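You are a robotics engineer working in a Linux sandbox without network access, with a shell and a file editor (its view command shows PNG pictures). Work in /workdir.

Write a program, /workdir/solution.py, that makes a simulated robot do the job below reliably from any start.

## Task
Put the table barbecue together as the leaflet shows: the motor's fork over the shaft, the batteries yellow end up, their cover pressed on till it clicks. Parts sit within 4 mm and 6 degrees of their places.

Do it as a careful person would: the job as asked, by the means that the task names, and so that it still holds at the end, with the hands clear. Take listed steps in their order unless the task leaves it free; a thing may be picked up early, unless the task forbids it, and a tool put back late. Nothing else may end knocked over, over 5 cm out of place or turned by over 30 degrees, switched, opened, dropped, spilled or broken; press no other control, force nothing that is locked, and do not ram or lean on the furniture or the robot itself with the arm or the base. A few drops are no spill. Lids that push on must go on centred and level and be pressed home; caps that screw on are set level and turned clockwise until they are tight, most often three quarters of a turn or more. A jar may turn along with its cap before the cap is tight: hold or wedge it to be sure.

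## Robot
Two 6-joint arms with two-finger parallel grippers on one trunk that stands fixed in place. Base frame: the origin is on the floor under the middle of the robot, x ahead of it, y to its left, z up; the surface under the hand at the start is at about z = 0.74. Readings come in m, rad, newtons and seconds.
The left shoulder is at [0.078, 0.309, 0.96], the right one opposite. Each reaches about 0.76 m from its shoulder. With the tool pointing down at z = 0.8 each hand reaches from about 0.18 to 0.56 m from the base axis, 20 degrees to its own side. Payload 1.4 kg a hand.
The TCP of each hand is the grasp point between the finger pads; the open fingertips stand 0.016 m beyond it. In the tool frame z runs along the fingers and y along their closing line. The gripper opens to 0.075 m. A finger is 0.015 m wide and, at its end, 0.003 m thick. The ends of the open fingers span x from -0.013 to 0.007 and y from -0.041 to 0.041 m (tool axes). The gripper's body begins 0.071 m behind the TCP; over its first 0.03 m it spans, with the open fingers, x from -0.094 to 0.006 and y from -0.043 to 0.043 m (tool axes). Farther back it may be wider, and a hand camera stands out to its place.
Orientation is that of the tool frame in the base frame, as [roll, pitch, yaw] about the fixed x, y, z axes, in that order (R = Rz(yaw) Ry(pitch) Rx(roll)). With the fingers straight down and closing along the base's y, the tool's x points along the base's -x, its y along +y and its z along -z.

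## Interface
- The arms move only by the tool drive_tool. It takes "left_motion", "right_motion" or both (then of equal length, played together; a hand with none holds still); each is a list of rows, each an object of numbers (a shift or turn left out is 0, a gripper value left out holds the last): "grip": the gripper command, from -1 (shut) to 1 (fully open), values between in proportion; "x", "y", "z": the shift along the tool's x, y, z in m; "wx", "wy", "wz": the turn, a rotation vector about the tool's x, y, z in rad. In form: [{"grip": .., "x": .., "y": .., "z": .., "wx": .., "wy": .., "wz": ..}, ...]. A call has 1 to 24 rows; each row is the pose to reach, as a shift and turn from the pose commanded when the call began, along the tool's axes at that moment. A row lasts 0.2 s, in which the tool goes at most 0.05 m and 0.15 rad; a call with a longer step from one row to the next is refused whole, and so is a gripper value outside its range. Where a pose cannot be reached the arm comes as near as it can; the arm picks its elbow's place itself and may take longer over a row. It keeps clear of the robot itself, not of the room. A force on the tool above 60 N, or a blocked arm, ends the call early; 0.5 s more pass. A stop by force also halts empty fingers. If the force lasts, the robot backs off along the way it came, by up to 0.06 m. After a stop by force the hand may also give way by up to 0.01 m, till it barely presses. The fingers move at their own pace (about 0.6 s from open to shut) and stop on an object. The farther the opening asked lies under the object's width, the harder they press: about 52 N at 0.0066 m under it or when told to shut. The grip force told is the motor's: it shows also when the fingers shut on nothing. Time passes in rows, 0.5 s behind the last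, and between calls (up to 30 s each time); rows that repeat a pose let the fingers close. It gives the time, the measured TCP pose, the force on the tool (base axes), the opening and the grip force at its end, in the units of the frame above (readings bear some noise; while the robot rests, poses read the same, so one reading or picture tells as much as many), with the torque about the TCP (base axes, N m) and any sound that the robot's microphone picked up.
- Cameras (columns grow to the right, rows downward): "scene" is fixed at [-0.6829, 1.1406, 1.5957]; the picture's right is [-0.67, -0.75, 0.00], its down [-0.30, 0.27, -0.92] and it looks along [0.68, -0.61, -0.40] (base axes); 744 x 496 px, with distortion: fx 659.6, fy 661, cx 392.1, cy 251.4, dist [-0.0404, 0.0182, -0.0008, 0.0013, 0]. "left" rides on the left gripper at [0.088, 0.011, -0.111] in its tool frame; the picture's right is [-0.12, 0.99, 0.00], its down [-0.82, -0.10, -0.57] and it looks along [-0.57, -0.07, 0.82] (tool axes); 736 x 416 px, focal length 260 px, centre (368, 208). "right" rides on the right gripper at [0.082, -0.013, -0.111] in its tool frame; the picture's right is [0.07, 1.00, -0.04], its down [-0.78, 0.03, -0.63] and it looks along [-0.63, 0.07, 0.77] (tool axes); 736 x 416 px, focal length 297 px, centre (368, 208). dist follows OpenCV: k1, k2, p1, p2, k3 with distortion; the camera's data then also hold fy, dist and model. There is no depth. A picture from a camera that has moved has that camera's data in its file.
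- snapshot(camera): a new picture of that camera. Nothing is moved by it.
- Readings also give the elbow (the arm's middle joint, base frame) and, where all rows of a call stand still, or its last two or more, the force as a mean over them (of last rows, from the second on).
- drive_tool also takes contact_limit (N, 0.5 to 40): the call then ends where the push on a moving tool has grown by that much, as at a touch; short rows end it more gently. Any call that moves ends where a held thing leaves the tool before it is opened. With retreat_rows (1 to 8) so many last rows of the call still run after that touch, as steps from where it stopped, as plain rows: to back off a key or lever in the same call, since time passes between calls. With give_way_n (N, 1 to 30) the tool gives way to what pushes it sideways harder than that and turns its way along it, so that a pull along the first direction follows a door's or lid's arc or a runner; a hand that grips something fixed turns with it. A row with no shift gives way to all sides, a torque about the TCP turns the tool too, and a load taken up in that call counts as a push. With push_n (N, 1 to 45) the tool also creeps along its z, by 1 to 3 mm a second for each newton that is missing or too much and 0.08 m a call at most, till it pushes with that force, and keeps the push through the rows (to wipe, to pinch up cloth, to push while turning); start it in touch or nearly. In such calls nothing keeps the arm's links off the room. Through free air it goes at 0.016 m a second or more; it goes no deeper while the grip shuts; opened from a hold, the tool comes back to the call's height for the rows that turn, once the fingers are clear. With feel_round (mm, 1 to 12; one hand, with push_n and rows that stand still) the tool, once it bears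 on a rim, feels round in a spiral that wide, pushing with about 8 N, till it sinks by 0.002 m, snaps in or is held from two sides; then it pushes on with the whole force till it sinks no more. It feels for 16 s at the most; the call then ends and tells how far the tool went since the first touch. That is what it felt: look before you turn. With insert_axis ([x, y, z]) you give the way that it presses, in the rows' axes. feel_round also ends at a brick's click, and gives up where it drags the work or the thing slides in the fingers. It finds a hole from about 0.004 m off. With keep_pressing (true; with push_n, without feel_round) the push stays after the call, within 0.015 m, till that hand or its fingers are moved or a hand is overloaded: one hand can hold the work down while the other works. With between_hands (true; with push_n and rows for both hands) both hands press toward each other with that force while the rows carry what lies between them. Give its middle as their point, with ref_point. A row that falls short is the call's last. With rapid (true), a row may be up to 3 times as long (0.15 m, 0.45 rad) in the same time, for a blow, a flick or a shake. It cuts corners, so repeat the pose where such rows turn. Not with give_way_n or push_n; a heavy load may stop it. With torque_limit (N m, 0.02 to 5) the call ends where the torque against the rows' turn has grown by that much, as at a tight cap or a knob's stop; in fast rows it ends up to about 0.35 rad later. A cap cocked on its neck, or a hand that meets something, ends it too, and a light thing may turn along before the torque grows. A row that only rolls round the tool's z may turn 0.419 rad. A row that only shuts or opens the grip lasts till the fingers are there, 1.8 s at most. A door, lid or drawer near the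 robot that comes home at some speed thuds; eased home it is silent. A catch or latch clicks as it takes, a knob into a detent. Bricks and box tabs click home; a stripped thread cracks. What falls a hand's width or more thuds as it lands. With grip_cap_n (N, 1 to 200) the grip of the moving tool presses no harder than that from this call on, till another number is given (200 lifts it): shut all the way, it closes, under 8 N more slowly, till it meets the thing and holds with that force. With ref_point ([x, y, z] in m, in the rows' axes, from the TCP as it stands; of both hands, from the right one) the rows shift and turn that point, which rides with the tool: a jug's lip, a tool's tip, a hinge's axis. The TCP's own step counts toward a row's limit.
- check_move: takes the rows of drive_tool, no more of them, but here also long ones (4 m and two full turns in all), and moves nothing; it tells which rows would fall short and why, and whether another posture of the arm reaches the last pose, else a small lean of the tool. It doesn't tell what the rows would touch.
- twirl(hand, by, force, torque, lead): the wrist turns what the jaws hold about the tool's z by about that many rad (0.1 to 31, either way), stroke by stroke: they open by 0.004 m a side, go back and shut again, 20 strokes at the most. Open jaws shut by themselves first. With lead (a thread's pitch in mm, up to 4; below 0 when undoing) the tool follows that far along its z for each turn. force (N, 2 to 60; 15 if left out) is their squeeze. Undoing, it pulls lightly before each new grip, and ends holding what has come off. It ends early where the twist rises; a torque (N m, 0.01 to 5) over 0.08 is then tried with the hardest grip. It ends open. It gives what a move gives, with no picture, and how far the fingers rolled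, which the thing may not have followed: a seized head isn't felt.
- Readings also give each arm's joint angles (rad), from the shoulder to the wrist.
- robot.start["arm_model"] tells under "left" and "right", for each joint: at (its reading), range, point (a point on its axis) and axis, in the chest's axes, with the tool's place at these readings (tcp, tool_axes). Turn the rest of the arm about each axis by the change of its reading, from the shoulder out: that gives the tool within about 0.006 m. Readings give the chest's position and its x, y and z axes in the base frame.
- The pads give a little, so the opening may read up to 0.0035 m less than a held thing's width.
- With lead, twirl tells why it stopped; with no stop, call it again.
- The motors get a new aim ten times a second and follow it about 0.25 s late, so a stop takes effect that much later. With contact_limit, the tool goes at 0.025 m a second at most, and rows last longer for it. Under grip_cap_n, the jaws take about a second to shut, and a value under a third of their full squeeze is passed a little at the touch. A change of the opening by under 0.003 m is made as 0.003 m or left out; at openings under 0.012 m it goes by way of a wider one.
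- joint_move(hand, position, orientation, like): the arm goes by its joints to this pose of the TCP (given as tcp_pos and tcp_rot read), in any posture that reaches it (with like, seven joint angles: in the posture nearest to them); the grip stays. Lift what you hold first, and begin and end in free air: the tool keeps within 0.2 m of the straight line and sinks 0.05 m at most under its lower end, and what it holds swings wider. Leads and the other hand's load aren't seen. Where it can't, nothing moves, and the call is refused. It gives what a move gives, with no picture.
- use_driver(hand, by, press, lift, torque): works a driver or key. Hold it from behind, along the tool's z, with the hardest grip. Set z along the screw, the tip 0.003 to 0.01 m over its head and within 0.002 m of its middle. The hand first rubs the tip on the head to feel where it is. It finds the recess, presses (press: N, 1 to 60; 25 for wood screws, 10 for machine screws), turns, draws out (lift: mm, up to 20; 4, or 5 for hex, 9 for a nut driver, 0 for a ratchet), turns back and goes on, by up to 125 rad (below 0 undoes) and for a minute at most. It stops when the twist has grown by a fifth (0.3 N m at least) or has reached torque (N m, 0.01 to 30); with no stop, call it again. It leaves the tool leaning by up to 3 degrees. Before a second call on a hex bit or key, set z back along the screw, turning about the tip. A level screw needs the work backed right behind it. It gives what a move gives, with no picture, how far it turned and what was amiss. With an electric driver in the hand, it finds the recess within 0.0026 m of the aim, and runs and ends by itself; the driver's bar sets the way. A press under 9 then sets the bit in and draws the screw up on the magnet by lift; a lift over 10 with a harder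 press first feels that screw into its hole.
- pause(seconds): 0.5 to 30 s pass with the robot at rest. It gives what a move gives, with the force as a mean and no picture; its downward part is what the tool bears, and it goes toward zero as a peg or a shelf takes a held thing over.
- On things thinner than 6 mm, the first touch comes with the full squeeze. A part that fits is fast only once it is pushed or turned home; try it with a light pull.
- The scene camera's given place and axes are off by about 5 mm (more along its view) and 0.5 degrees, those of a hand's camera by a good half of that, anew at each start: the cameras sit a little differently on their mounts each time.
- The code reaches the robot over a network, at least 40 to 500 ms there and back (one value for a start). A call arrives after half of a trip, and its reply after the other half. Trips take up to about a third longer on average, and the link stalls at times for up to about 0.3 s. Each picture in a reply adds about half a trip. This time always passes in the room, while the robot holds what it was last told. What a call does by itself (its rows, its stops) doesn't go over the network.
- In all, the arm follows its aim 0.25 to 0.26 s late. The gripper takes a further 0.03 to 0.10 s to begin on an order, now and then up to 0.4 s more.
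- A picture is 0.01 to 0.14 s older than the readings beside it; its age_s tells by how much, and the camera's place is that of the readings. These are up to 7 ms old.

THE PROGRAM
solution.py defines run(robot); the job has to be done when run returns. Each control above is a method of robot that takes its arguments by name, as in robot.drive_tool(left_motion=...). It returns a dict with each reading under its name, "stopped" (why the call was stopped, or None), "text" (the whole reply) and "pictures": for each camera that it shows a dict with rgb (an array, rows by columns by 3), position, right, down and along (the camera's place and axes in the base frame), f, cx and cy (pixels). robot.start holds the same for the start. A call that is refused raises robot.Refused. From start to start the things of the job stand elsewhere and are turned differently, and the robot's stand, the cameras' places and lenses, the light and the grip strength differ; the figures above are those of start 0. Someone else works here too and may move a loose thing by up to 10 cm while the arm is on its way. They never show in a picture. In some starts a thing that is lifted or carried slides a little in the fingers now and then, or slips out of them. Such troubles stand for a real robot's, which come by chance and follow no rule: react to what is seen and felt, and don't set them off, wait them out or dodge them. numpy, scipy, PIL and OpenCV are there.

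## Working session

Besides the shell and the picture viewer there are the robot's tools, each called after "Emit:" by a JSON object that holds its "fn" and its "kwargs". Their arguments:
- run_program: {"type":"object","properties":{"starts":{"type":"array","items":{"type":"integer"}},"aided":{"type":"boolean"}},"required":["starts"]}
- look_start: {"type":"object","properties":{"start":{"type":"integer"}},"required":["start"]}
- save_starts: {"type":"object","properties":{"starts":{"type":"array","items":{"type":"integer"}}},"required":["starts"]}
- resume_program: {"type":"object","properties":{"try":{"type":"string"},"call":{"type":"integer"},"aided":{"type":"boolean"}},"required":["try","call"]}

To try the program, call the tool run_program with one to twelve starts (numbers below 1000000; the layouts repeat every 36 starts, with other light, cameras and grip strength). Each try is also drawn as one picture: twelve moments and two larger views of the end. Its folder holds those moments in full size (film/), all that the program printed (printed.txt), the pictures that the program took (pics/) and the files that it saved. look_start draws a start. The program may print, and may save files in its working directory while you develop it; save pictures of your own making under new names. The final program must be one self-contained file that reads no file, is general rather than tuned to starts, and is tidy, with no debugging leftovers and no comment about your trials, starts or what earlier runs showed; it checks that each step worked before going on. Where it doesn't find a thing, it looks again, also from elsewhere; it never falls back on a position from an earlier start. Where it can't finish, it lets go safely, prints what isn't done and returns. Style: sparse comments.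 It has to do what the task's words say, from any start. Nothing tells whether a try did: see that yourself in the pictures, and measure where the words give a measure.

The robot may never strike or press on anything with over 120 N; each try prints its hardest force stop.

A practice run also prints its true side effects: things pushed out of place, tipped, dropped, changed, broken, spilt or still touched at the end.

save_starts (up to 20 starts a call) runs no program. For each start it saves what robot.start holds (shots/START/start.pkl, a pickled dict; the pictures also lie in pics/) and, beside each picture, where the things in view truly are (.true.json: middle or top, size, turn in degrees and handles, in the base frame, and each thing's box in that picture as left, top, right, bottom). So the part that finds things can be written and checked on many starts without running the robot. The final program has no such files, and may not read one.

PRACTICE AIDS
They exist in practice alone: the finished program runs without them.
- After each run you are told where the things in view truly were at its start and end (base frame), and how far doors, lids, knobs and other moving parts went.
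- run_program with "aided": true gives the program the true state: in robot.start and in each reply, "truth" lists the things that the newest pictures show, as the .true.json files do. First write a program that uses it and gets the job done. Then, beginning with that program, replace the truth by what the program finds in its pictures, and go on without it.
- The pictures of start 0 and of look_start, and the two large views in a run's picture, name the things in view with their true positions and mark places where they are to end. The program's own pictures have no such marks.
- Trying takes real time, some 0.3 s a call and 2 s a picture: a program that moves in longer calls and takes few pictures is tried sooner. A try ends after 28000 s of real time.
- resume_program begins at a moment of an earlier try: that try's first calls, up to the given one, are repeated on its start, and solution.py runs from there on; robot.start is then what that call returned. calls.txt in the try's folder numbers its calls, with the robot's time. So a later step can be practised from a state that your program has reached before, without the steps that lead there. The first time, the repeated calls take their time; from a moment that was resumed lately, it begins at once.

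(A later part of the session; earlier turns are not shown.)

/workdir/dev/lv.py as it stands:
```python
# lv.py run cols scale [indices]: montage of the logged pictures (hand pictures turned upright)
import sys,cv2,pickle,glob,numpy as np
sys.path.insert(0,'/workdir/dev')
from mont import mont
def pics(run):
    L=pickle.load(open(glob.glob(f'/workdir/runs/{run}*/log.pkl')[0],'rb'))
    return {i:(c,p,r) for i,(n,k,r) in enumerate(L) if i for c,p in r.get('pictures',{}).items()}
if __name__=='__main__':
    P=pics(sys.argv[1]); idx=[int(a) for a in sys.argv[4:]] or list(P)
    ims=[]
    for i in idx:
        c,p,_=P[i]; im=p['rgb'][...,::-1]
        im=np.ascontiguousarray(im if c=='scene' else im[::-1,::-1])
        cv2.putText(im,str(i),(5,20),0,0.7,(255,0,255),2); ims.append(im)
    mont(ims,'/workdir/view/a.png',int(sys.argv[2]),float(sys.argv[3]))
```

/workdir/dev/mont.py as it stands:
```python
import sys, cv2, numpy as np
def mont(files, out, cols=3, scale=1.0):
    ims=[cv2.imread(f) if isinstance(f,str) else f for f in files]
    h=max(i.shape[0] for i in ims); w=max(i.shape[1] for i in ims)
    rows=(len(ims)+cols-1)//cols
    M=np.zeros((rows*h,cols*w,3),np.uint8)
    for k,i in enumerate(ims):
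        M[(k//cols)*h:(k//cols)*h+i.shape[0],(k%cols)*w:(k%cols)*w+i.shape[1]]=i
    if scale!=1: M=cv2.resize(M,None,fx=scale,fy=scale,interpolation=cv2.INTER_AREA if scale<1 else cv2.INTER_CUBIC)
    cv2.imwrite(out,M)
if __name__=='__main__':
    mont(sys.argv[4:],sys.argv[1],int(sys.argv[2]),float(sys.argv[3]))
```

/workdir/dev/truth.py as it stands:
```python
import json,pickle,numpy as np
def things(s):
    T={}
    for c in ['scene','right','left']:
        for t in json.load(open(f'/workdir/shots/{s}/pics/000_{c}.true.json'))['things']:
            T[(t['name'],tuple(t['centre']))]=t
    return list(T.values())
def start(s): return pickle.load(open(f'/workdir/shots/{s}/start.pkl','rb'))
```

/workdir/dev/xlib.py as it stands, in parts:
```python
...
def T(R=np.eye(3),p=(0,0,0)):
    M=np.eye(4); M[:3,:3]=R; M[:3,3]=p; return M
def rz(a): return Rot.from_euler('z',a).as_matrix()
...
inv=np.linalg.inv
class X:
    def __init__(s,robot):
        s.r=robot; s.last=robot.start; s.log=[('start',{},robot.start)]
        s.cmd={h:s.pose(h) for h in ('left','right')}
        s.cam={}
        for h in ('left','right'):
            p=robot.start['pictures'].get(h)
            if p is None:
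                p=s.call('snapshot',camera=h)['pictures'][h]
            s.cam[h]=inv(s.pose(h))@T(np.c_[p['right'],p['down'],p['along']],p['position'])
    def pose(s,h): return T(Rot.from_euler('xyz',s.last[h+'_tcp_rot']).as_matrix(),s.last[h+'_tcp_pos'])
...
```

View /workdir/view/a.png

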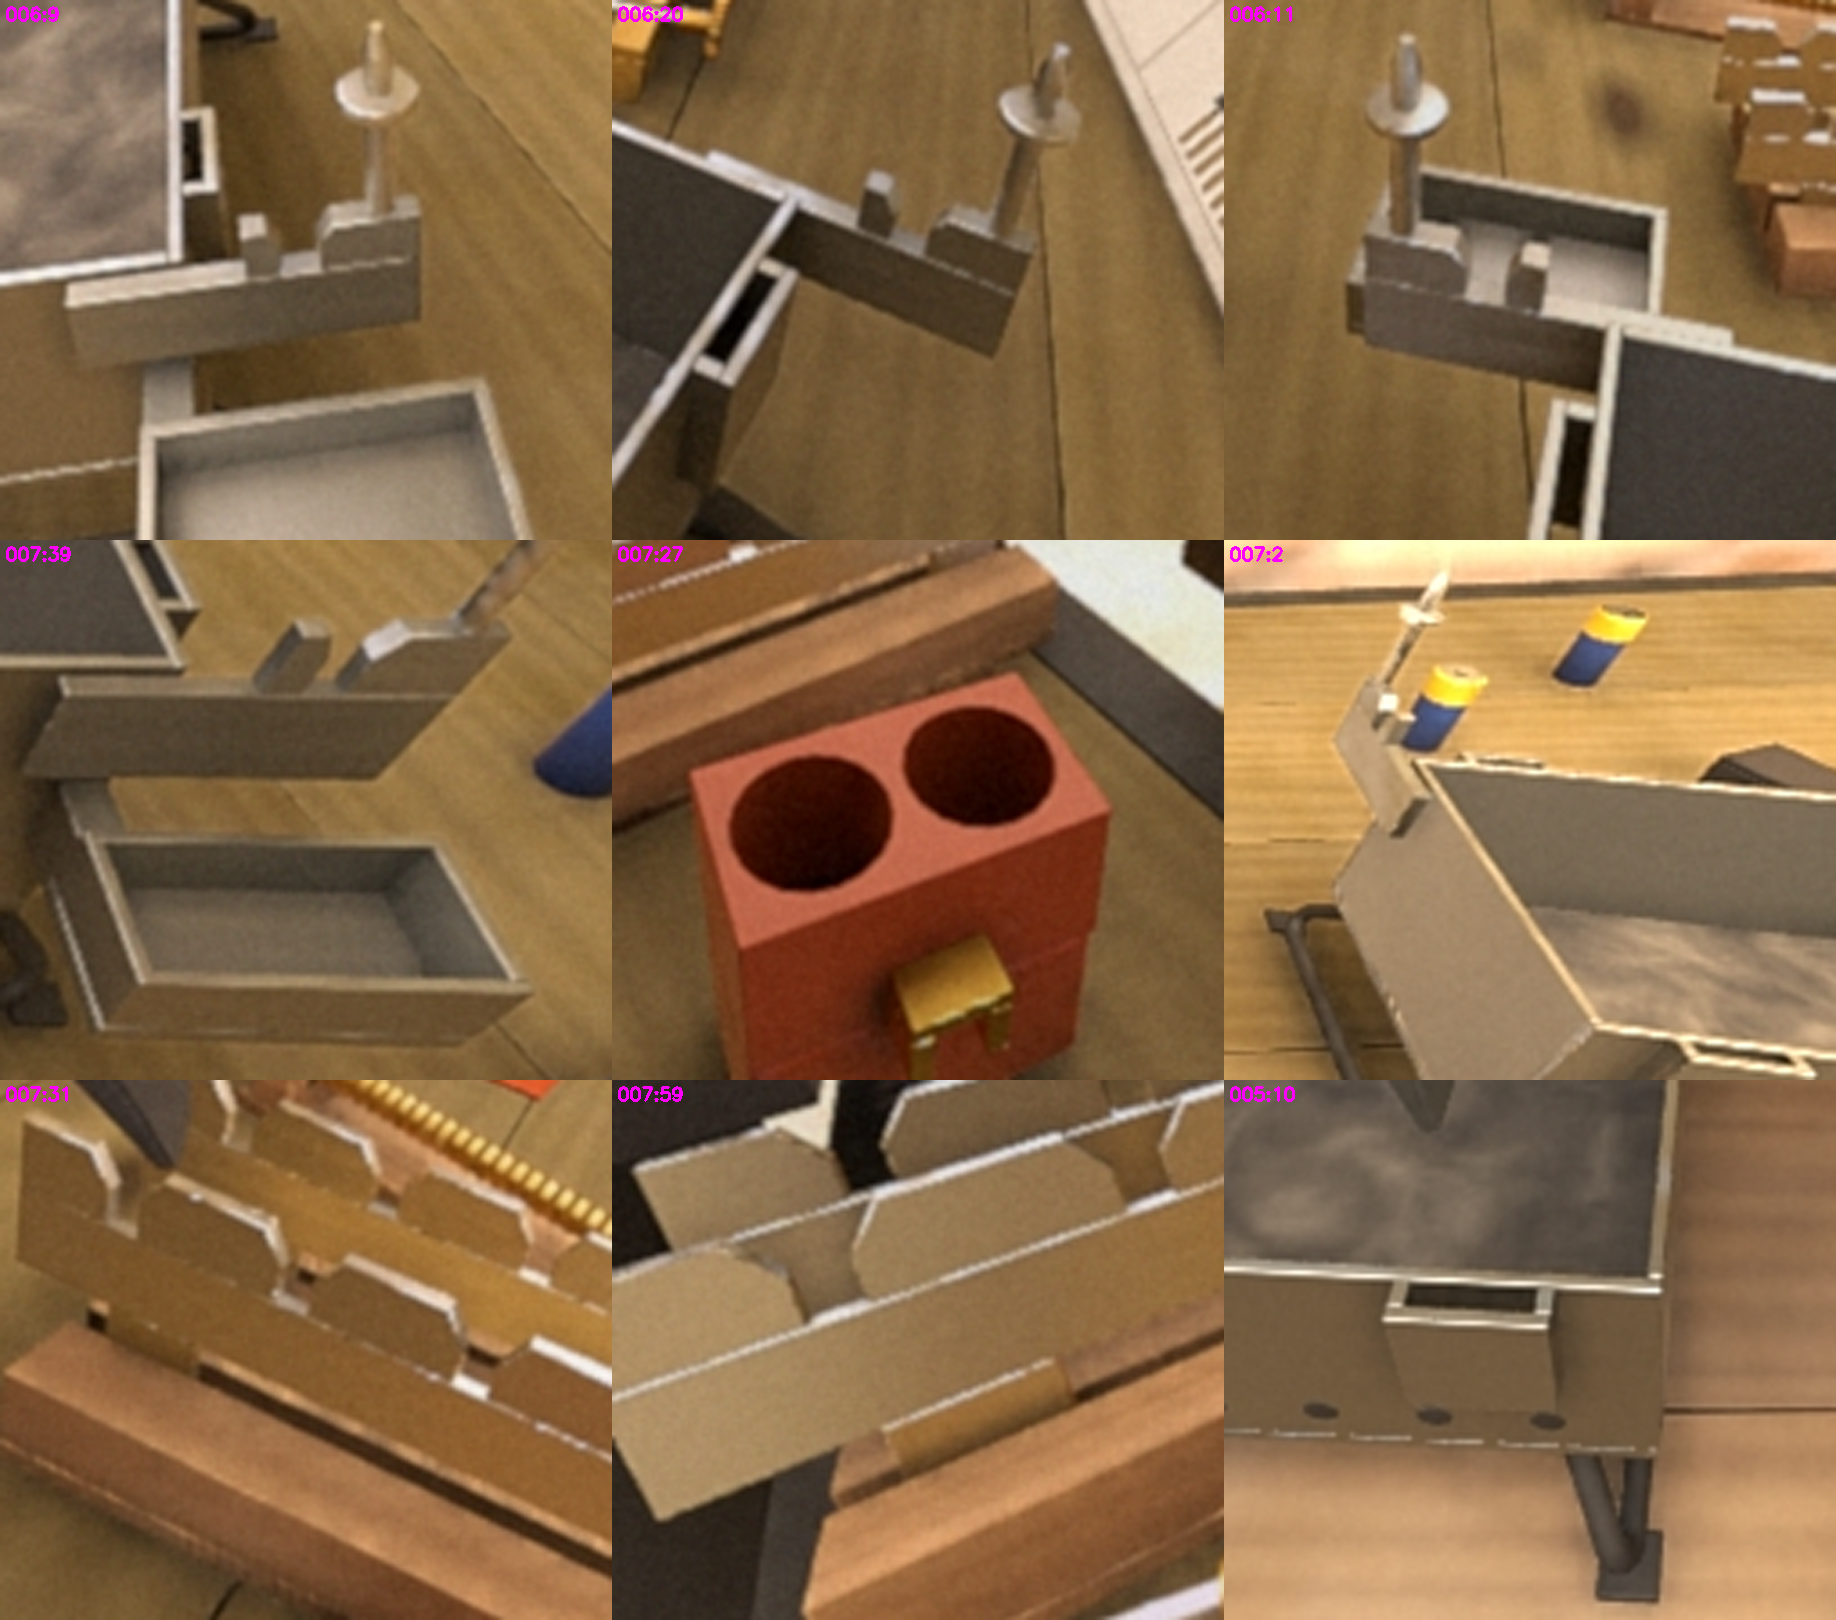

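```bash
cd /workdir/dev; cat > ba0.py <<'E'
from xlib import *
from lv import pics
from truth import things
from scipy.optimize import least_squares
P=pics('006')
order=list(P)
O={3:dict(FL=(158,347),FR=(420,366),BR=(396,243),BL=(211,233),t01=(401,226),t11=(427,227),t10=(438,267),t00=(409,265),cR=(399,201)),
32:dict(FL=(1475,1457),FR=(1824,1480),BR=(1770,1310),BL=(1534,1299),t01=(1776,1285),t11=(1810,1287),t10=(1825,1338),t00=(1787,1336),cR=(1790,1247)),
37:dict(FR=(902,1762),BR=(1049,1762),BL=(1037,1645),FL=(946,1645),t00=(1037,1799),t01=(1117,1799),t11=(1127,1851),t10=(1037,1851),cR=(1103,1738)),
35:dict(BL=(219,1806),BR=(333,1663),FR=(423,1686),cL=(162,1766),cR=(304,1632)),
5:dict(FR=(888,252),FL=(1074,159),BL=(1147,256),cL=(1213,300)),
9:dict(FR=(116,676),BR=(298,650),BL=(297,540),cR=(346,608),cL=(320,508),t00=(287,692),t01=(373,680),t11=(388,739)),
23:dict(BL=(1695,1046),FL=(1957,1079),FR=(1849,910),BR=(1719,912),cL=(1624,1001))}
names=sorted({n for o in O.values() for n in o})
tr=things(20)[0]; print(tr); print([ (t['name'],t['size']) for t in things(20)][1:7])
W=inv(T(rz(np.radians(tr['yaw'])),[*tr['centre'][:2],0.7445]))
C0={i:W@T(np.c_[P[i][1]['right'],P[i][1]['down'],P[i][1]['along']],P[i][1]['position']) for i in O}
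f=P[3][1]['f']
def uv(i,p):
    k=order.index(i); return np.array([736-(p[0]/0.9-(k%3)*736),416-(p[1]/0.9-(k//3)*416)])
def res(x):
    X=x[:len(names)*3].reshape(-1,3); D=x[len(names)*3:].reshape(-1,6); r=[]
    for d,(i,o) in zip(D,O.items()):
        R=Rot.from_rotvec(d[3:]).as_matrix()@C0[i][:3,:3]; c=C0[i][:3,3]+d[:3]
        for n,p in o.items():
            q=R.T@(X[names.index(n)]-c); r+=list(f*q[:2]/q[2]+[368,208]-uv(i,p))
        r+=list(d[:3]/0.005)+list(d[3:]/0.05)
    return np.array(r)
x0=np.r_[np.tile([0,0,0.08],len(names)),np.zeros(6*len(O))]
s=least_squares(res,x0)
print(np.sqrt(np.mean(s.fun**2)))
X=dict(zip(names,s.x[:len(names)*3].reshape(-1,3)*1000))
o=(X['FL']+X['FR']+X['BL']+X['BR'])/4; ex=X['FR']+X['BR']-X['FL']-X['BL']; ex/=np.linalg.norm(ex); ey=X['BL']+X['BR']-X['FL']-X['FR']; ey-=ex*(ex@ey); ey/=np.linalg.norm(ey)
print(o,ex,ey)
for n in names: print(n,(np.array([ex,ey,np.cross(ex,ey)])@(X[n]-o)).round(1))
print((s.x[len(names)*3:].reshape(-1,6)*[1000,1000,1000,57.3,57.3,57.3]).round(1))
E
python3 ba0.py
```

```text
{'name': 'barbecue trough', 'centre': [0.426, -0.282, 0.824], 'size': [0.302, 0.211, 0.162], 'yaw': -104.0, 'tilt': 0, 'foot_top_z': [0.743, 0.905], 'box': [0, 163, 186, 311]}
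[('charcoal grate', [0.22, 0.127, 0.054]), ('notched spit rest', [0.233, 0.003, 0.061]), ('notched spit rest', [0.233, 0.003, 0.061]), ('brass worm shaft', [0.266, 0.013, 0.013]), ('red spit motor', [0.044, 0.061, 0.063]), ('blue battery', [0.024, 0.024, 0.047])]
1.640128252837871
[-27.6448 -20.8869 110.7554] [ 0.9997 -0.0054 -0.0224] [ 0.0053  1.     -0.0081]
BL [-115.3   65.6   -0.6]
BR [112.6  69.1   0.6]
FL [-110.1  -65.6    0.6]
FR [112.9 -69.1  -0.6]
cL [-119.9  106.7   40. ]
cR [119.5 107.   42.5]
t00 [133.4  56.5 -22.2]
t01 [136.1 123.  -17.1]
t10 [174.5  55.8 -25.6]
t11 [175.9 121.1 -18.3]
[[ -5.8  -4.9  -1.4  -0.9  -2.4  -0.9]
 [  1.6  -2.8   5.3  -0.7  -1.2  -0.1]
 [ -3.2   4.4  -1.4  -3.4  -0.9   0.1]
 [ -3.2 -12.1  -4.1   2.   -1.8   1.2]
 [  8.6  -7.    4.2   1.7  -0.9  -0. ]
 [ -5.1   5.7  -4.4  -4.2  -0.5   1.3]
 [  7.1  16.7   1.8  -5.   -0.2  -0.8]]
```

```bash
cd /workdir/dev; cat > t2.py <<'E'
from xlib import *
from lv import pics
P=pics('007'); Q=pics('006')
L=[p for c,p,r in list(P.values())+list(Q.values()) if c=='right']
im=np.mean([p['rgb'] for p in L],0)[::-1,::-1,::-1]
im=np.clip((im/140)**0.8*255,0,255).astype(np.uint8)
x0,y0,z=90,0,3.5
c=cv2.resize(im[y0:240,x0:550],None,fx=z,fy=z,interpolation=cv2.INTER_CUBIC)
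cv2.imwrite('../view/a.png',c)
c,p,r=P[23]
from truth import start
st=start(20); p=st['pictures']['right']
print(inv(T(Rot.from_euler('xyz',st['right_tcp_rot']).as_matrix(),st['right_tcp_pos']))@T(np.c_[p['right'],p['down'],p['along']],p['position']),p['f'], r.keys())
E
python3 t2.py
```

```text
[[-0.0118 -0.8187 -0.574   0.0756]
 [ 0.9999 -0.0089 -0.0081 -0.0137]
 [ 0.0015 -0.5741  0.8188 -0.1069]
 [ 0.      0.      0.      1.    ]] 288.1 dict_keys(['stopped', 'text', 'taken', 'truth', 'pictures'])
```

View /workdir/view/a.png

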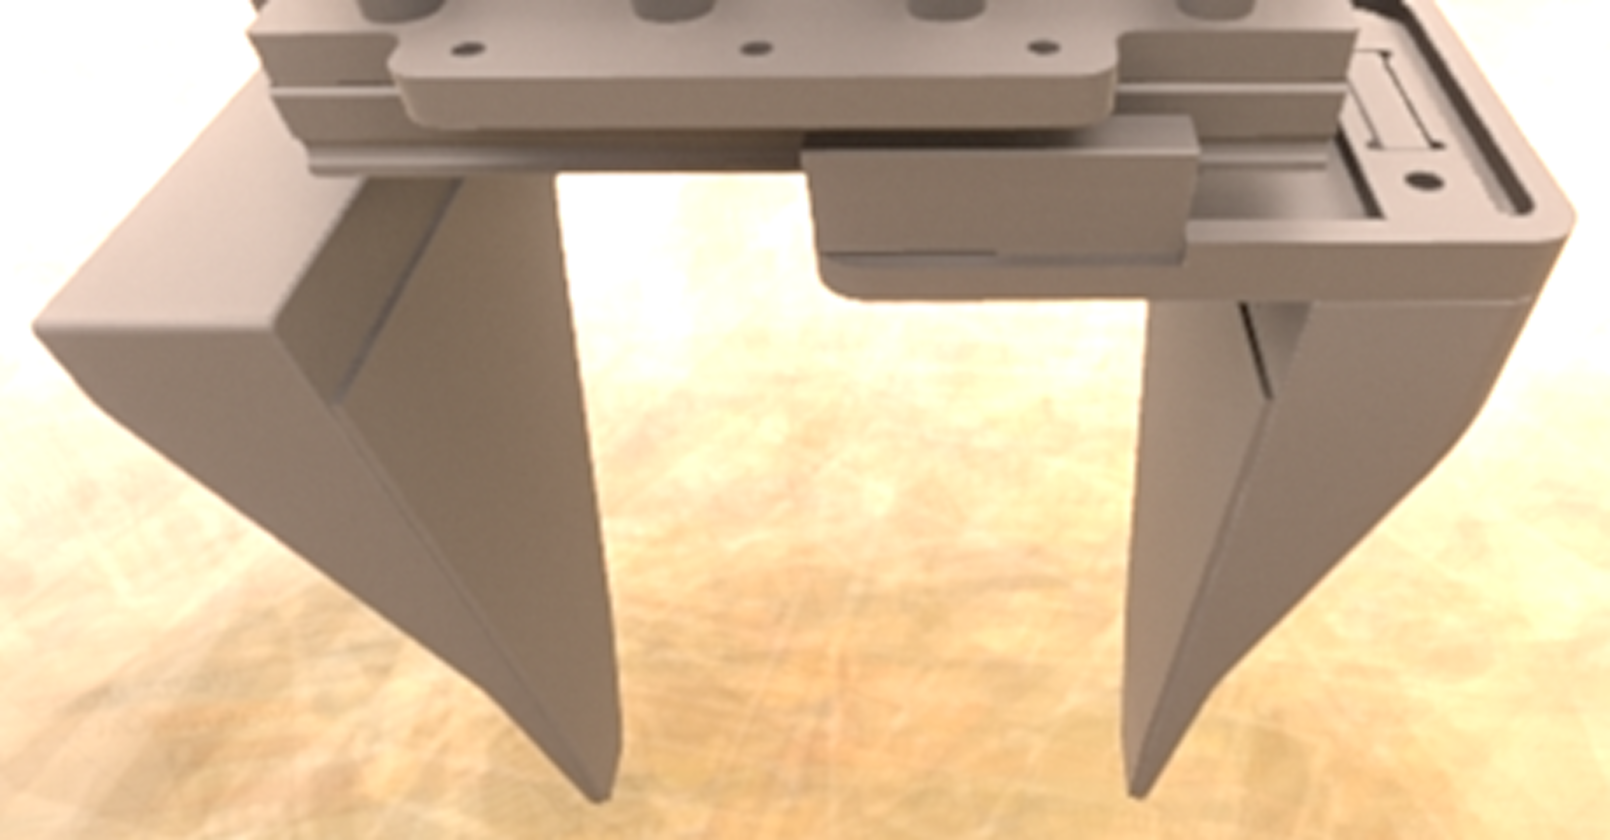

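```bash
mkdir -p /workdir/src; cd /workdir/src; cat > a_geom.py <<'E'
"""Puts the table barbecue together.

Every part is found by fitting the edges of a solid model to the pictures. The hands are
steered by where their own cameras see the part and its seat.
"""
import cv2
import numpy as np
from numpy.linalg import inv, norm
from scipy.spatial import ConvexHull
from scipy.spatial.transform import Rotation

MM = 0.001
DEG = np.pi / 180
UP = np.array([0.0, 0.0, 1.0])
HANDS = ("left", "right")


# ---------------------------------------------------------------- geometry

def pose(rotation=np.eye(3), position=(0, 0, 0)):
    m = np.eye(4)
    m[:3, :3] = rotation
    m[:3, 3] = position
    return m


def shift(x=0.0, y=0.0, z=0.0):
    return pose(position=(x, y, z))


def rx(a):
    c, s = np.cos(a), np.sin(a)
    return np.array([[1, 0, 0], [0, c, -s], [0, s, c]])


def ry(a):
    c, s = np.cos(a), np.sin(a)
    return np.array([[c, 0, s], [0, 1, 0], [-s, 0, c]])


def rz(a):
    c, s = np.cos(a), np.sin(a)
    return np.array([[c, -s, 0], [s, c, 0], [0, 0, 1]])


def turn(vector):
    return cv2.Rodrigues(np.asarray(vector, float))[0]


def turn_of(rotation):
    return Rotation.from_matrix(rotation).as_rotvec()


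def unit(v):
    return v / np.maximum(norm(v, axis=-1, keepdims=True), 1e-12)


def wrap(angle, period=2 * np.pi):
    return (angle + period / 2) % period - period / 2


def yaw_of(m):
    return np.arctan2(m[1, 0], m[0, 0])


def apply(m, points):
    return np.asarray(points) @ m[:3, :3].T + m[:3, 3]


def nudged(m, twist):
    """The pose shifted by twist[:3] and turned about its own origin by twist[3:]."""
    return pose(turn(twist[3:]) @ m[:3, :3], m[:3, 3] + twist[:3])


def twist_between(a, b):
    return np.r_[b[:3, 3] - a[:3, 3], turn_of(b[:3, :3] @ a[:3, :3].T)]


def skew(v):
    return np.array([[0, -v[2], v[1]], [v[2], 0, -v[0]], [-v[1], v[0], 0]])


def lever(arm):
    """Maps a twist about one point to the twist about a point that lies `arm` from it."""
    m = np.eye(6)
    m[:3, 3:] = -skew(arm)
    return m


def both(rotation):
    return np.kron(np.eye(2), rotation)


# ---------------------------------------------------------------- solid models

class Solid:
    """A convex solid between two rings of corners. Edges are rows of x, y, z and a radius."""

    def __init__(self, low, high, edges=None):
        low, high = np.asarray(low, float), np.asarray(high, float)
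        self.corners = np.r_[low, high]
        if edges is None:
            edges = np.r_[ring_edges(low), ring_edges(high), with_radius(np.stack([low, high], 1))]
        self.edges = edges


def with_radius(pairs):
    return np.concatenate([pairs, np.zeros((len(pairs), 2, 1))], 2)


def ring_edges(ring):
    return with_radius(np.stack([ring, np.roll(ring, 1, 0)], 1))


def circle(centre, axis, radius):
    a = unit(np.cross(axis, np.eye(3)[np.argmin(np.abs(axis))]))
    b = np.cross(unit(np.asarray(axis, float)), a)
    t = np.arange(24)[:, None] * np.pi / 12
    return np.asarray(centre) + radius / np.cos(np.pi / 24) * (np.cos(t) * a + np.sin(t) * b)


def prism(outline, axis, low, high):
    outline = np.asarray(outline, float)
    return Solid(np.insert(outline, axis, low, 1), np.insert(outline, axis, high, 1))


def box(x0, x1, y0, y1, z0, z1):
    return prism([(x0, y0), (x1, y0), (x1, y1), (x0, y1)], 2, z0, z1)


def walls(x0, x1, y0, y1, z0, z1, t):
    return [box(x0, x1, y0, y0 + t, z0, z1), box(x0, x1, y1 - t, y1, z0, z1),
            box(x0, x0 + t, y0 + t, y1 - t, z0, z1), box(x1 - t, x1, y0 + t, y1 - t, z0, z1)]


def rod(a, b, ra, rb=None, rims=(True, True)):
    a, b = np.asarray(a, float), np.asarray(b, float)
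    rb = ra if rb is None else rb
    rings = circle(a, b - a, ra), circle(b, b - a, rb)
    edges = [np.array([[[*a, side * ra], [*b, side * rb]] for side in (1, -1)])]
    edges += [ring_edges(ring) for ring, sharp in zip(rings, rims) if sharp]
    return Solid(*rings, np.concatenate(edges))


class Shape:
    """A union of convex solids, given in millimetres, with points along its edges."""

    def __init__(self, solids, marks=(), step=2.5):
        faces = [np.unique(ConvexHull(s.corners).equations.round(3), axis=0) for s in solids]
        self.first = np.cumsum([0] + [len(f) for f in faces[:-1]])
        self.faces = (np.concatenate(faces) * [1, 1, 1, MM]).astype(np.float32)
        self.hulls = [s.corners * MM for s in solids]
        self.corners = np.concatenate(self.hulls)
        self.middle = (self.corners.min(0) + self.corners.max(0)) / 2
        self.extent = norm(self.corners - self.middle, axis=1).max()

        edges = np.concatenate([s.edges for s in solids] + list(marks)) * MM
        along = edges[:, 1] - edges[:, 0]
        length = norm(along[:, :3], axis=1)
        count = np.maximum(1, np.round(length / (step * MM))).astype(int)
        index = np.repeat(np.arange(len(edges)), count)
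        share = np.concatenate([(np.arange(n) + 0.5) / n for n in count])
        samples = edges[index, 0] + share[:, None] * along[index]
        tangent = unit(along[index, :3])

        a = unit(np.cross(tangent, [0.53, 0.64, 0.55]))
        b = np.cross(tangent, a)
        filled = sum(self.depth(samples[:, :3] + 0.4 * MM * (np.cos(t) * a + np.sin(t) * b)) > 0
                     for t in np.arange(16) * np.pi / 8)
        marked = index >= len(edges) - sum(len(m) for m in marks)
        keep = marked | (samples[:, 3] != 0) | ((filled != 8) & (filled < 15))
        self.source = index[keep], share[keep]
        self.points, self.radius = samples[keep, :3], samples[keep, 3]
        self.tangent, self.length = tangent[keep], (length / count)[index][keep]

    def heights(self, points):
        return self.faces[:, :3] @ points.T.astype(np.float32) + self.faces[:, 3:]

    def depth(self, points):
        """How far each point lies inside the shape; outside, about minus its distance."""
        return -np.maximum.reduceat(self.heights(points), self.first).min(0)

    def hides(self, eye, points, margin=-0.2 * MM):
        start = self.heights(eye[None]) - np.float32(margin)
        rate = self.heights(points) - np.float32(margin) - start
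        rate[np.abs(rate) < 1e-9] = 1e-9
        at = -start / rate
        enter = np.maximum.reduceat(np.where(rate < 0, at, 0), self.first)
        leave = np.minimum.reduceat(np.where(rate > 0, at, 1), self.first)
        return (np.maximum(enter, 0) < np.minimum(leave, 1)).any(0)

    def outline(self, eye):
        """Edge points as seen from the eye; those of round solids lie on the silhouette."""
        side = unit(np.cross(self.tangent, self.points - eye))
        return self.points + self.radius[:, None] * side
E
cat > ../dev/pm.py <<'E'
# parametric models for measuring
import sys; sys.path.insert(0,'/workdir/src')
from a_geom import *
from types import SimpleNamespace as NS
def trough(p):
    S=walls(-p.L,p.L,-p.W,p.W,p.z0,p.H,p.t)+[box(-p.L+p.t,p.L-p.t,-p.W+p.t,p.W-p.t,p.z0,p.zf)]
    for sx in (1,-1):
        for sy in (1,-1):
            S+=[box(sx*p.p0,sx*p.p1,sy*p.pi,sy*p.po,p.pz0,p.pz1),box(sx*p.p0,sx*(p.p0+p.pt),sy*p.W,sy*p.pi,p.pz0,p.pz1),box(sx*(p.p1-p.pt),sx*p.p1,sy*p.W,sy*p.pi,p.pz0,p.pz1)]
            S+=[rod((sx*p.lx,sy*p.ly0,p.z0),(sx*p.lx,sy*p.ly1,2),p.lr,rims=(0,0)),box(sx*(p.lx-p.fw),sx*(p.lx+p.fw),sy*p.fy0,sy*p.fy1,0,p.fh)]
        a,b=sx*p.L,sx*p.bx
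        S+=[rod((sx*p.lx,-p.ly1+4,p.cz),(sx*p.lx,p.ly1-4,p.cz),p.cr,rims=(0,0))]
        S+=[box(a,b,p.by0,p.by1,p.bz0,p.bz1),
            prism([(p.n0,p.bz1),(p.ny-p.nw,p.bz1),(p.ny-p.nw,p.nz0),(p.ny-p.nw2,p.nz1),(p.n0,p.nz1)],0,a,b),
            prism([(p.by1,p.bz1),(p.ny+p.nw,p.bz1),(p.ny+p.nw,p.nz0),(p.ny+p.nw2,p.nz1),(p.by1,p.nz1)],0,a,b)]
        c=(sx*p.gx,p.gy)
        S+=[rod((*c,p.nz1),(*c,p.gz1),p.gr,rims=(0,0)),rod((*c,p.gz-p.gt),(*c,p.gz),p.gR),rod((*c,p.gz1),(*c,p.top),p.gr,1.2,rims=(0,1))]
    S+=walls(p.tx0,p.tx1,p.ty0,p.ty1,p.tz0,p.tz1,p.tt)+[box(p.tx0+p.tt,p.tx1-p.tt,p.ty0+p.tt,p.ty1-p.tt,p.tz0,p.tzf),box(p.L,p.tx0,p.ay0,p.ay1,p.az0,p.az1)]
    return S,[]
def rest(p):
    S=[box(-p.L,p.L,-p.t,p.t,0,p.z1)]
    xs=(np.arange(6)-2.5)*p.pitch
    for a,b in zip(xs[:-1],xs[1:]):
        S.append(prism([(a+p.nw,p.z1),(a+p.nw,p.z2),(a+p.nw2,p.z3),(b-p.nw2,p.z3),(b-p.nw,p.z2),(b-p.nw,p.z1)],1,-p.t,p.t))
    for s in (1,-1):
        a=xs[-1]
        S.append(prism([(s*(a+p.nw),p.z1),(s*(a+p.nw),p.z2),(s*(a+p.nw2),p.z3),(s*p.L,p.z3),(s*p.L,p.z1)],1,-p.t,p.t))
        S.append(box(s*p.a0,s*p.a1,-p.t,p.t,p.z0,0))
    return S,[]
def restrack(p):
    return [box(-p.L,p.L,-p.y3,p.y3,0,p.z0),box(-p.L,p.L,-p.y1,p.y1,p.z0,p.H),box(-p.L,p.L,p.y2,p.y3,p.z0,p.H),box(-p.L,p.L,-p.y3,-p.y2,p.z0,p.H)],[]
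def shaft(p):
    return [rod((-p.a,0,0),(p.a,0,0),p.R),rod((p.a,0,0),(p.L,0,0),p.r,rims=(0,1)),rod((-p.a,0,0),(-p.L2,0,0),p.r2,rims=(0,1))],[]
def cradle(p):
    S=[box(-p.L,p.L,-p.W,p.W,0,p.h)]
    for s in (1,-1):
        S+=[box(s*p.x0,s*p.x1,-p.W2,p.W2,p.h,p.z1),box(s*p.x0,s*p.x1,p.y0,p.W2,p.z1,p.z2),box(s*p.x0,s*p.x1,-p.y0,-p.W2,p.z1,p.z2)]
    return S,[]
def motor(p):
    S=[box(-p.a,p.a,-p.b,p.b,0,p.H),box(-p.fx,-p.a,-p.fw,p.fw,p.fz1,p.fz2),box(-p.fx,-p.a,p.fi,p.fw,p.fz0,p.fz1),box(-p.fx,-p.a,-p.fw,-p.fi,p.fz0,p.fz1)]
    return S,[ring_edges(circle((0,s*p.hy,p.H),UP,p.hr)) for s in (1,-1)]
def battery(p):
    return [rod((0,0,0),(0,0,p.H),p.r)],[ring_edges(circle((0,0,p.zb),UP,p.r))]
def cover(p):
    return [box(-p.a,p.a,-p.b,p.b,0,p.H)],[]
def guard(p):
    return [box(-p.L,p.L,-p.W,p.W,0,p.t),rod((0,p.ky,p.t),(0,p.ky,p.k0),p.kr0,rims=(1,0)),rod((0,p.ky,p.k0),(0,p.ky,p.H),p.kr)],[ring_edges(circle((s*p.hx,p.hy,p.t),UP,p.hr)) for s in (1,-1)]
def grate(p):
    S=[box(-p.a,p.a,-p.b,p.b,p.z0,p.H)]+[rod((-p.L,s*p.ly,p.r2),(p.L,s*p.ly,p.r2),p.r2) for s in (1,-1)]
    S+=[rod((x,-p.W,p.z0),(x,p.W,p.z0),p.r) for x in np.linspace(-p.x,p.x,NB)]
    return S,[]
NB=15
def spit(p):
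    X=lambda x:(x,0,0)
    return [rod(X(p.h0),X(p.h1),p.r0,p.r1,rims=(1,0)),rod(X(p.h1),X(p.h2),p.r1,p.r2,rims=(0,0)),rod(X(p.h2),X(p.h3),p.r2,p.r3,rims=(0,1)),rod(X(p.h3),X(p.h4),p.r4,rims=(0,1)),rod(X(p.h4),X(p.c0),p.r,rims=(0,0)),rod(X(p.c0),X(p.c1),p.rh,rims=(1,0)),rod(X(p.c1),X(p.c2),p.R)],[]
def spitrack(p):
    S=[box(p.x0,p.x0+p.w,-p.L,p.L,0,p.H),box(-p.x0-p.w,-p.x0,-p.L,p.L,0,p.H)]
    return S+[box(-p.x0,p.x0,s*p.y0,s*p.y1,0,p.h) for s in (1,-1)],[]
P0=dict(
trough=dict(L=117,W=69.5,H=107,z0=50,zf=53,t=2.5,p0=68,p1=98,pt=2.5,pi=76.5,po=79,pz0=75,pz1=103,lx=105,ly0=55,ly1=82,lr=4,fw=7,fy0=72,fy1=92,fh=3,cz=10,cr=3,bx=123,by0=48,by1=118,bz0=85,bz1=105,n0=82,ny=92,nw=5,nw2=8,nz0=113,nz1=119,gx=122,gy=110.5,gr=3,gz=149,gt=2,gR=8,gz1=159,top=165.5,
  tx0=139,tx1=181,ty0=57,ty1=126,tz0=66,tz1=86,tt=2.5,tzf=69,ay0=56,ay1=68,az0=60,az1=69),
rest=dict(L=120.2,t=1.7,z0=-24,z1=20,z2=31,z3=39.5,pitch=39,nw=4.5,nw2=10,a0=73,a1=93),
restrack=dict(L=95,y1=16,y2=26,y3=42,z0=4.5,H=24),
shaft=dict(a=118,L=137.7,L2=137.7,R=6.5,r=3,r2=3),
cradle=dict(L=92,W=17,h=4.5,x0=75,x1=90,W2=17,z1=15,y0=7,z2=24),
motor=dict(a=17,b=31.7,H=65.5,fx=28,fw=8,fi=4.5,fz0=33,fz1=44,fz2=48,hy=15,hr=13.5),
battery=dict(H=47,r=12.5,zb=34),cover=dict(a=20.7,b=35.2,H=29),
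guard=dict(L=133.7,W=20.2,t=2.5,ky=0,k0=10,kr0=5,kr=9,H=25,hx=122,hy=0,hr=4.5),
grate=dict(a=16,b=4,z0=8,H=56,L=113.5,ly=48,r2=3,r=2.5,W=65.5,x=105),
spit=dict(h0=-135.7,h1=-120,h2=-85,h3=-60,h4=-50,r0=6,r1=8.5,r2=9,r3=6,r4=6,r=2.5,c0=118,c1=130,c2=135.7,rh=5,R=12.5),
spitrack=dict(x0=66,w=15,L=140,H=28,y0=125,y1=140,h=8))
import json,os
def load():
    P={k:dict(v) for k,v in P0.items()}
    if os.path.exists('/workdir/dev/params.json'):
        for k,v in json.load(open('/workdir/dev/params.json')).items(): P[k].update({a:b for a,b in v.items() if a in P[k]})
    return P
def build(n,p): return globals()[n](NS(**p))
def edges(n,p):
    S,M=build(n,p); return np.concatenate([s.edges for s in S]+M)*MM
E
cd ../dev; cat > t2.py <<'E'
from xlib import *
from truth import start
st=start(20); p=st['pictures']['right']
C=inv(T(Rot.from_euler('xyz',st['right_tcp_rot']).as_matrix(),st['right_tcp_pos']))@T(np.c_[p['right'],p['down'],p['along']],p['position'])
def ray(q): return C[:3,:3]@[(736-(90+q[0]/3.5)-368)/p['f'],(416-q[1]/3.5-208)/p['f'],1]
def pair(a,b,w=0.075):
    A,B=ray(a),ray(b); t=w/(A[1]-B[1]); return ((C[:3,3]+t*A)*1000).round(1),((C[:3,3]+t*B)*1000).round(1)
print('tip',pair((609,798),(1129,795)));print('kink',pair((622,730),(1121,725)));print('far',pair((571,305),(1148,300)));print('near',pair((340,405),(1268,400)))
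a=np.mean(pair((609,798),(1129,795)),0)/1000;b=np.mean(pair((340,405),(1268,400)),0)/1000
n=np.cross(b-a,[0,1,0])
for q in [(595,802),(487,692),(98,403),(32,327),(275,322),(1218,680),(1455,445),(1530,300),(1577,215),(825,298)]:
    A=ray(q); print(q,((C[:3,3]+A*((a-C[:3,3])@n)/(A@n))*1000).round(1))
E
python3 t2.py
```

```text
tip (array([-0.2, 37.7, 18.1]), array([  0.3, -37.3,  17.7]))
kink (array([-11.8,  37.8,  17.5]), array([-11.5, -37.2,  16.9]))
far (array([-45.3,  37. , -31. ]), array([-44.9, -38. , -31.5]))
near (array([  6.9,  36.6, -55. ]), array([  7.4, -38.4, -55.4]))
(595, 802) [-0.  39.9 18.9]
(487, 692) [  2.9  42.8 -11.5]
(98, 403) [  7.2  55.4 -55.6]
(32, 327) [  7.9  54.8 -62.9]
(275, 322) [  7.9  36.8 -63.2]
(1218, 680) [  3.  -43.6 -12.7]
(1455, 445) [  6.7 -55.9 -50.1]
(1530, 300) [  8.  -55.4 -64.5]
(1577, 215) [  8.7 -55.3 -71.1]
(825, 298) [  8.1  -3.9 -65. ]
```

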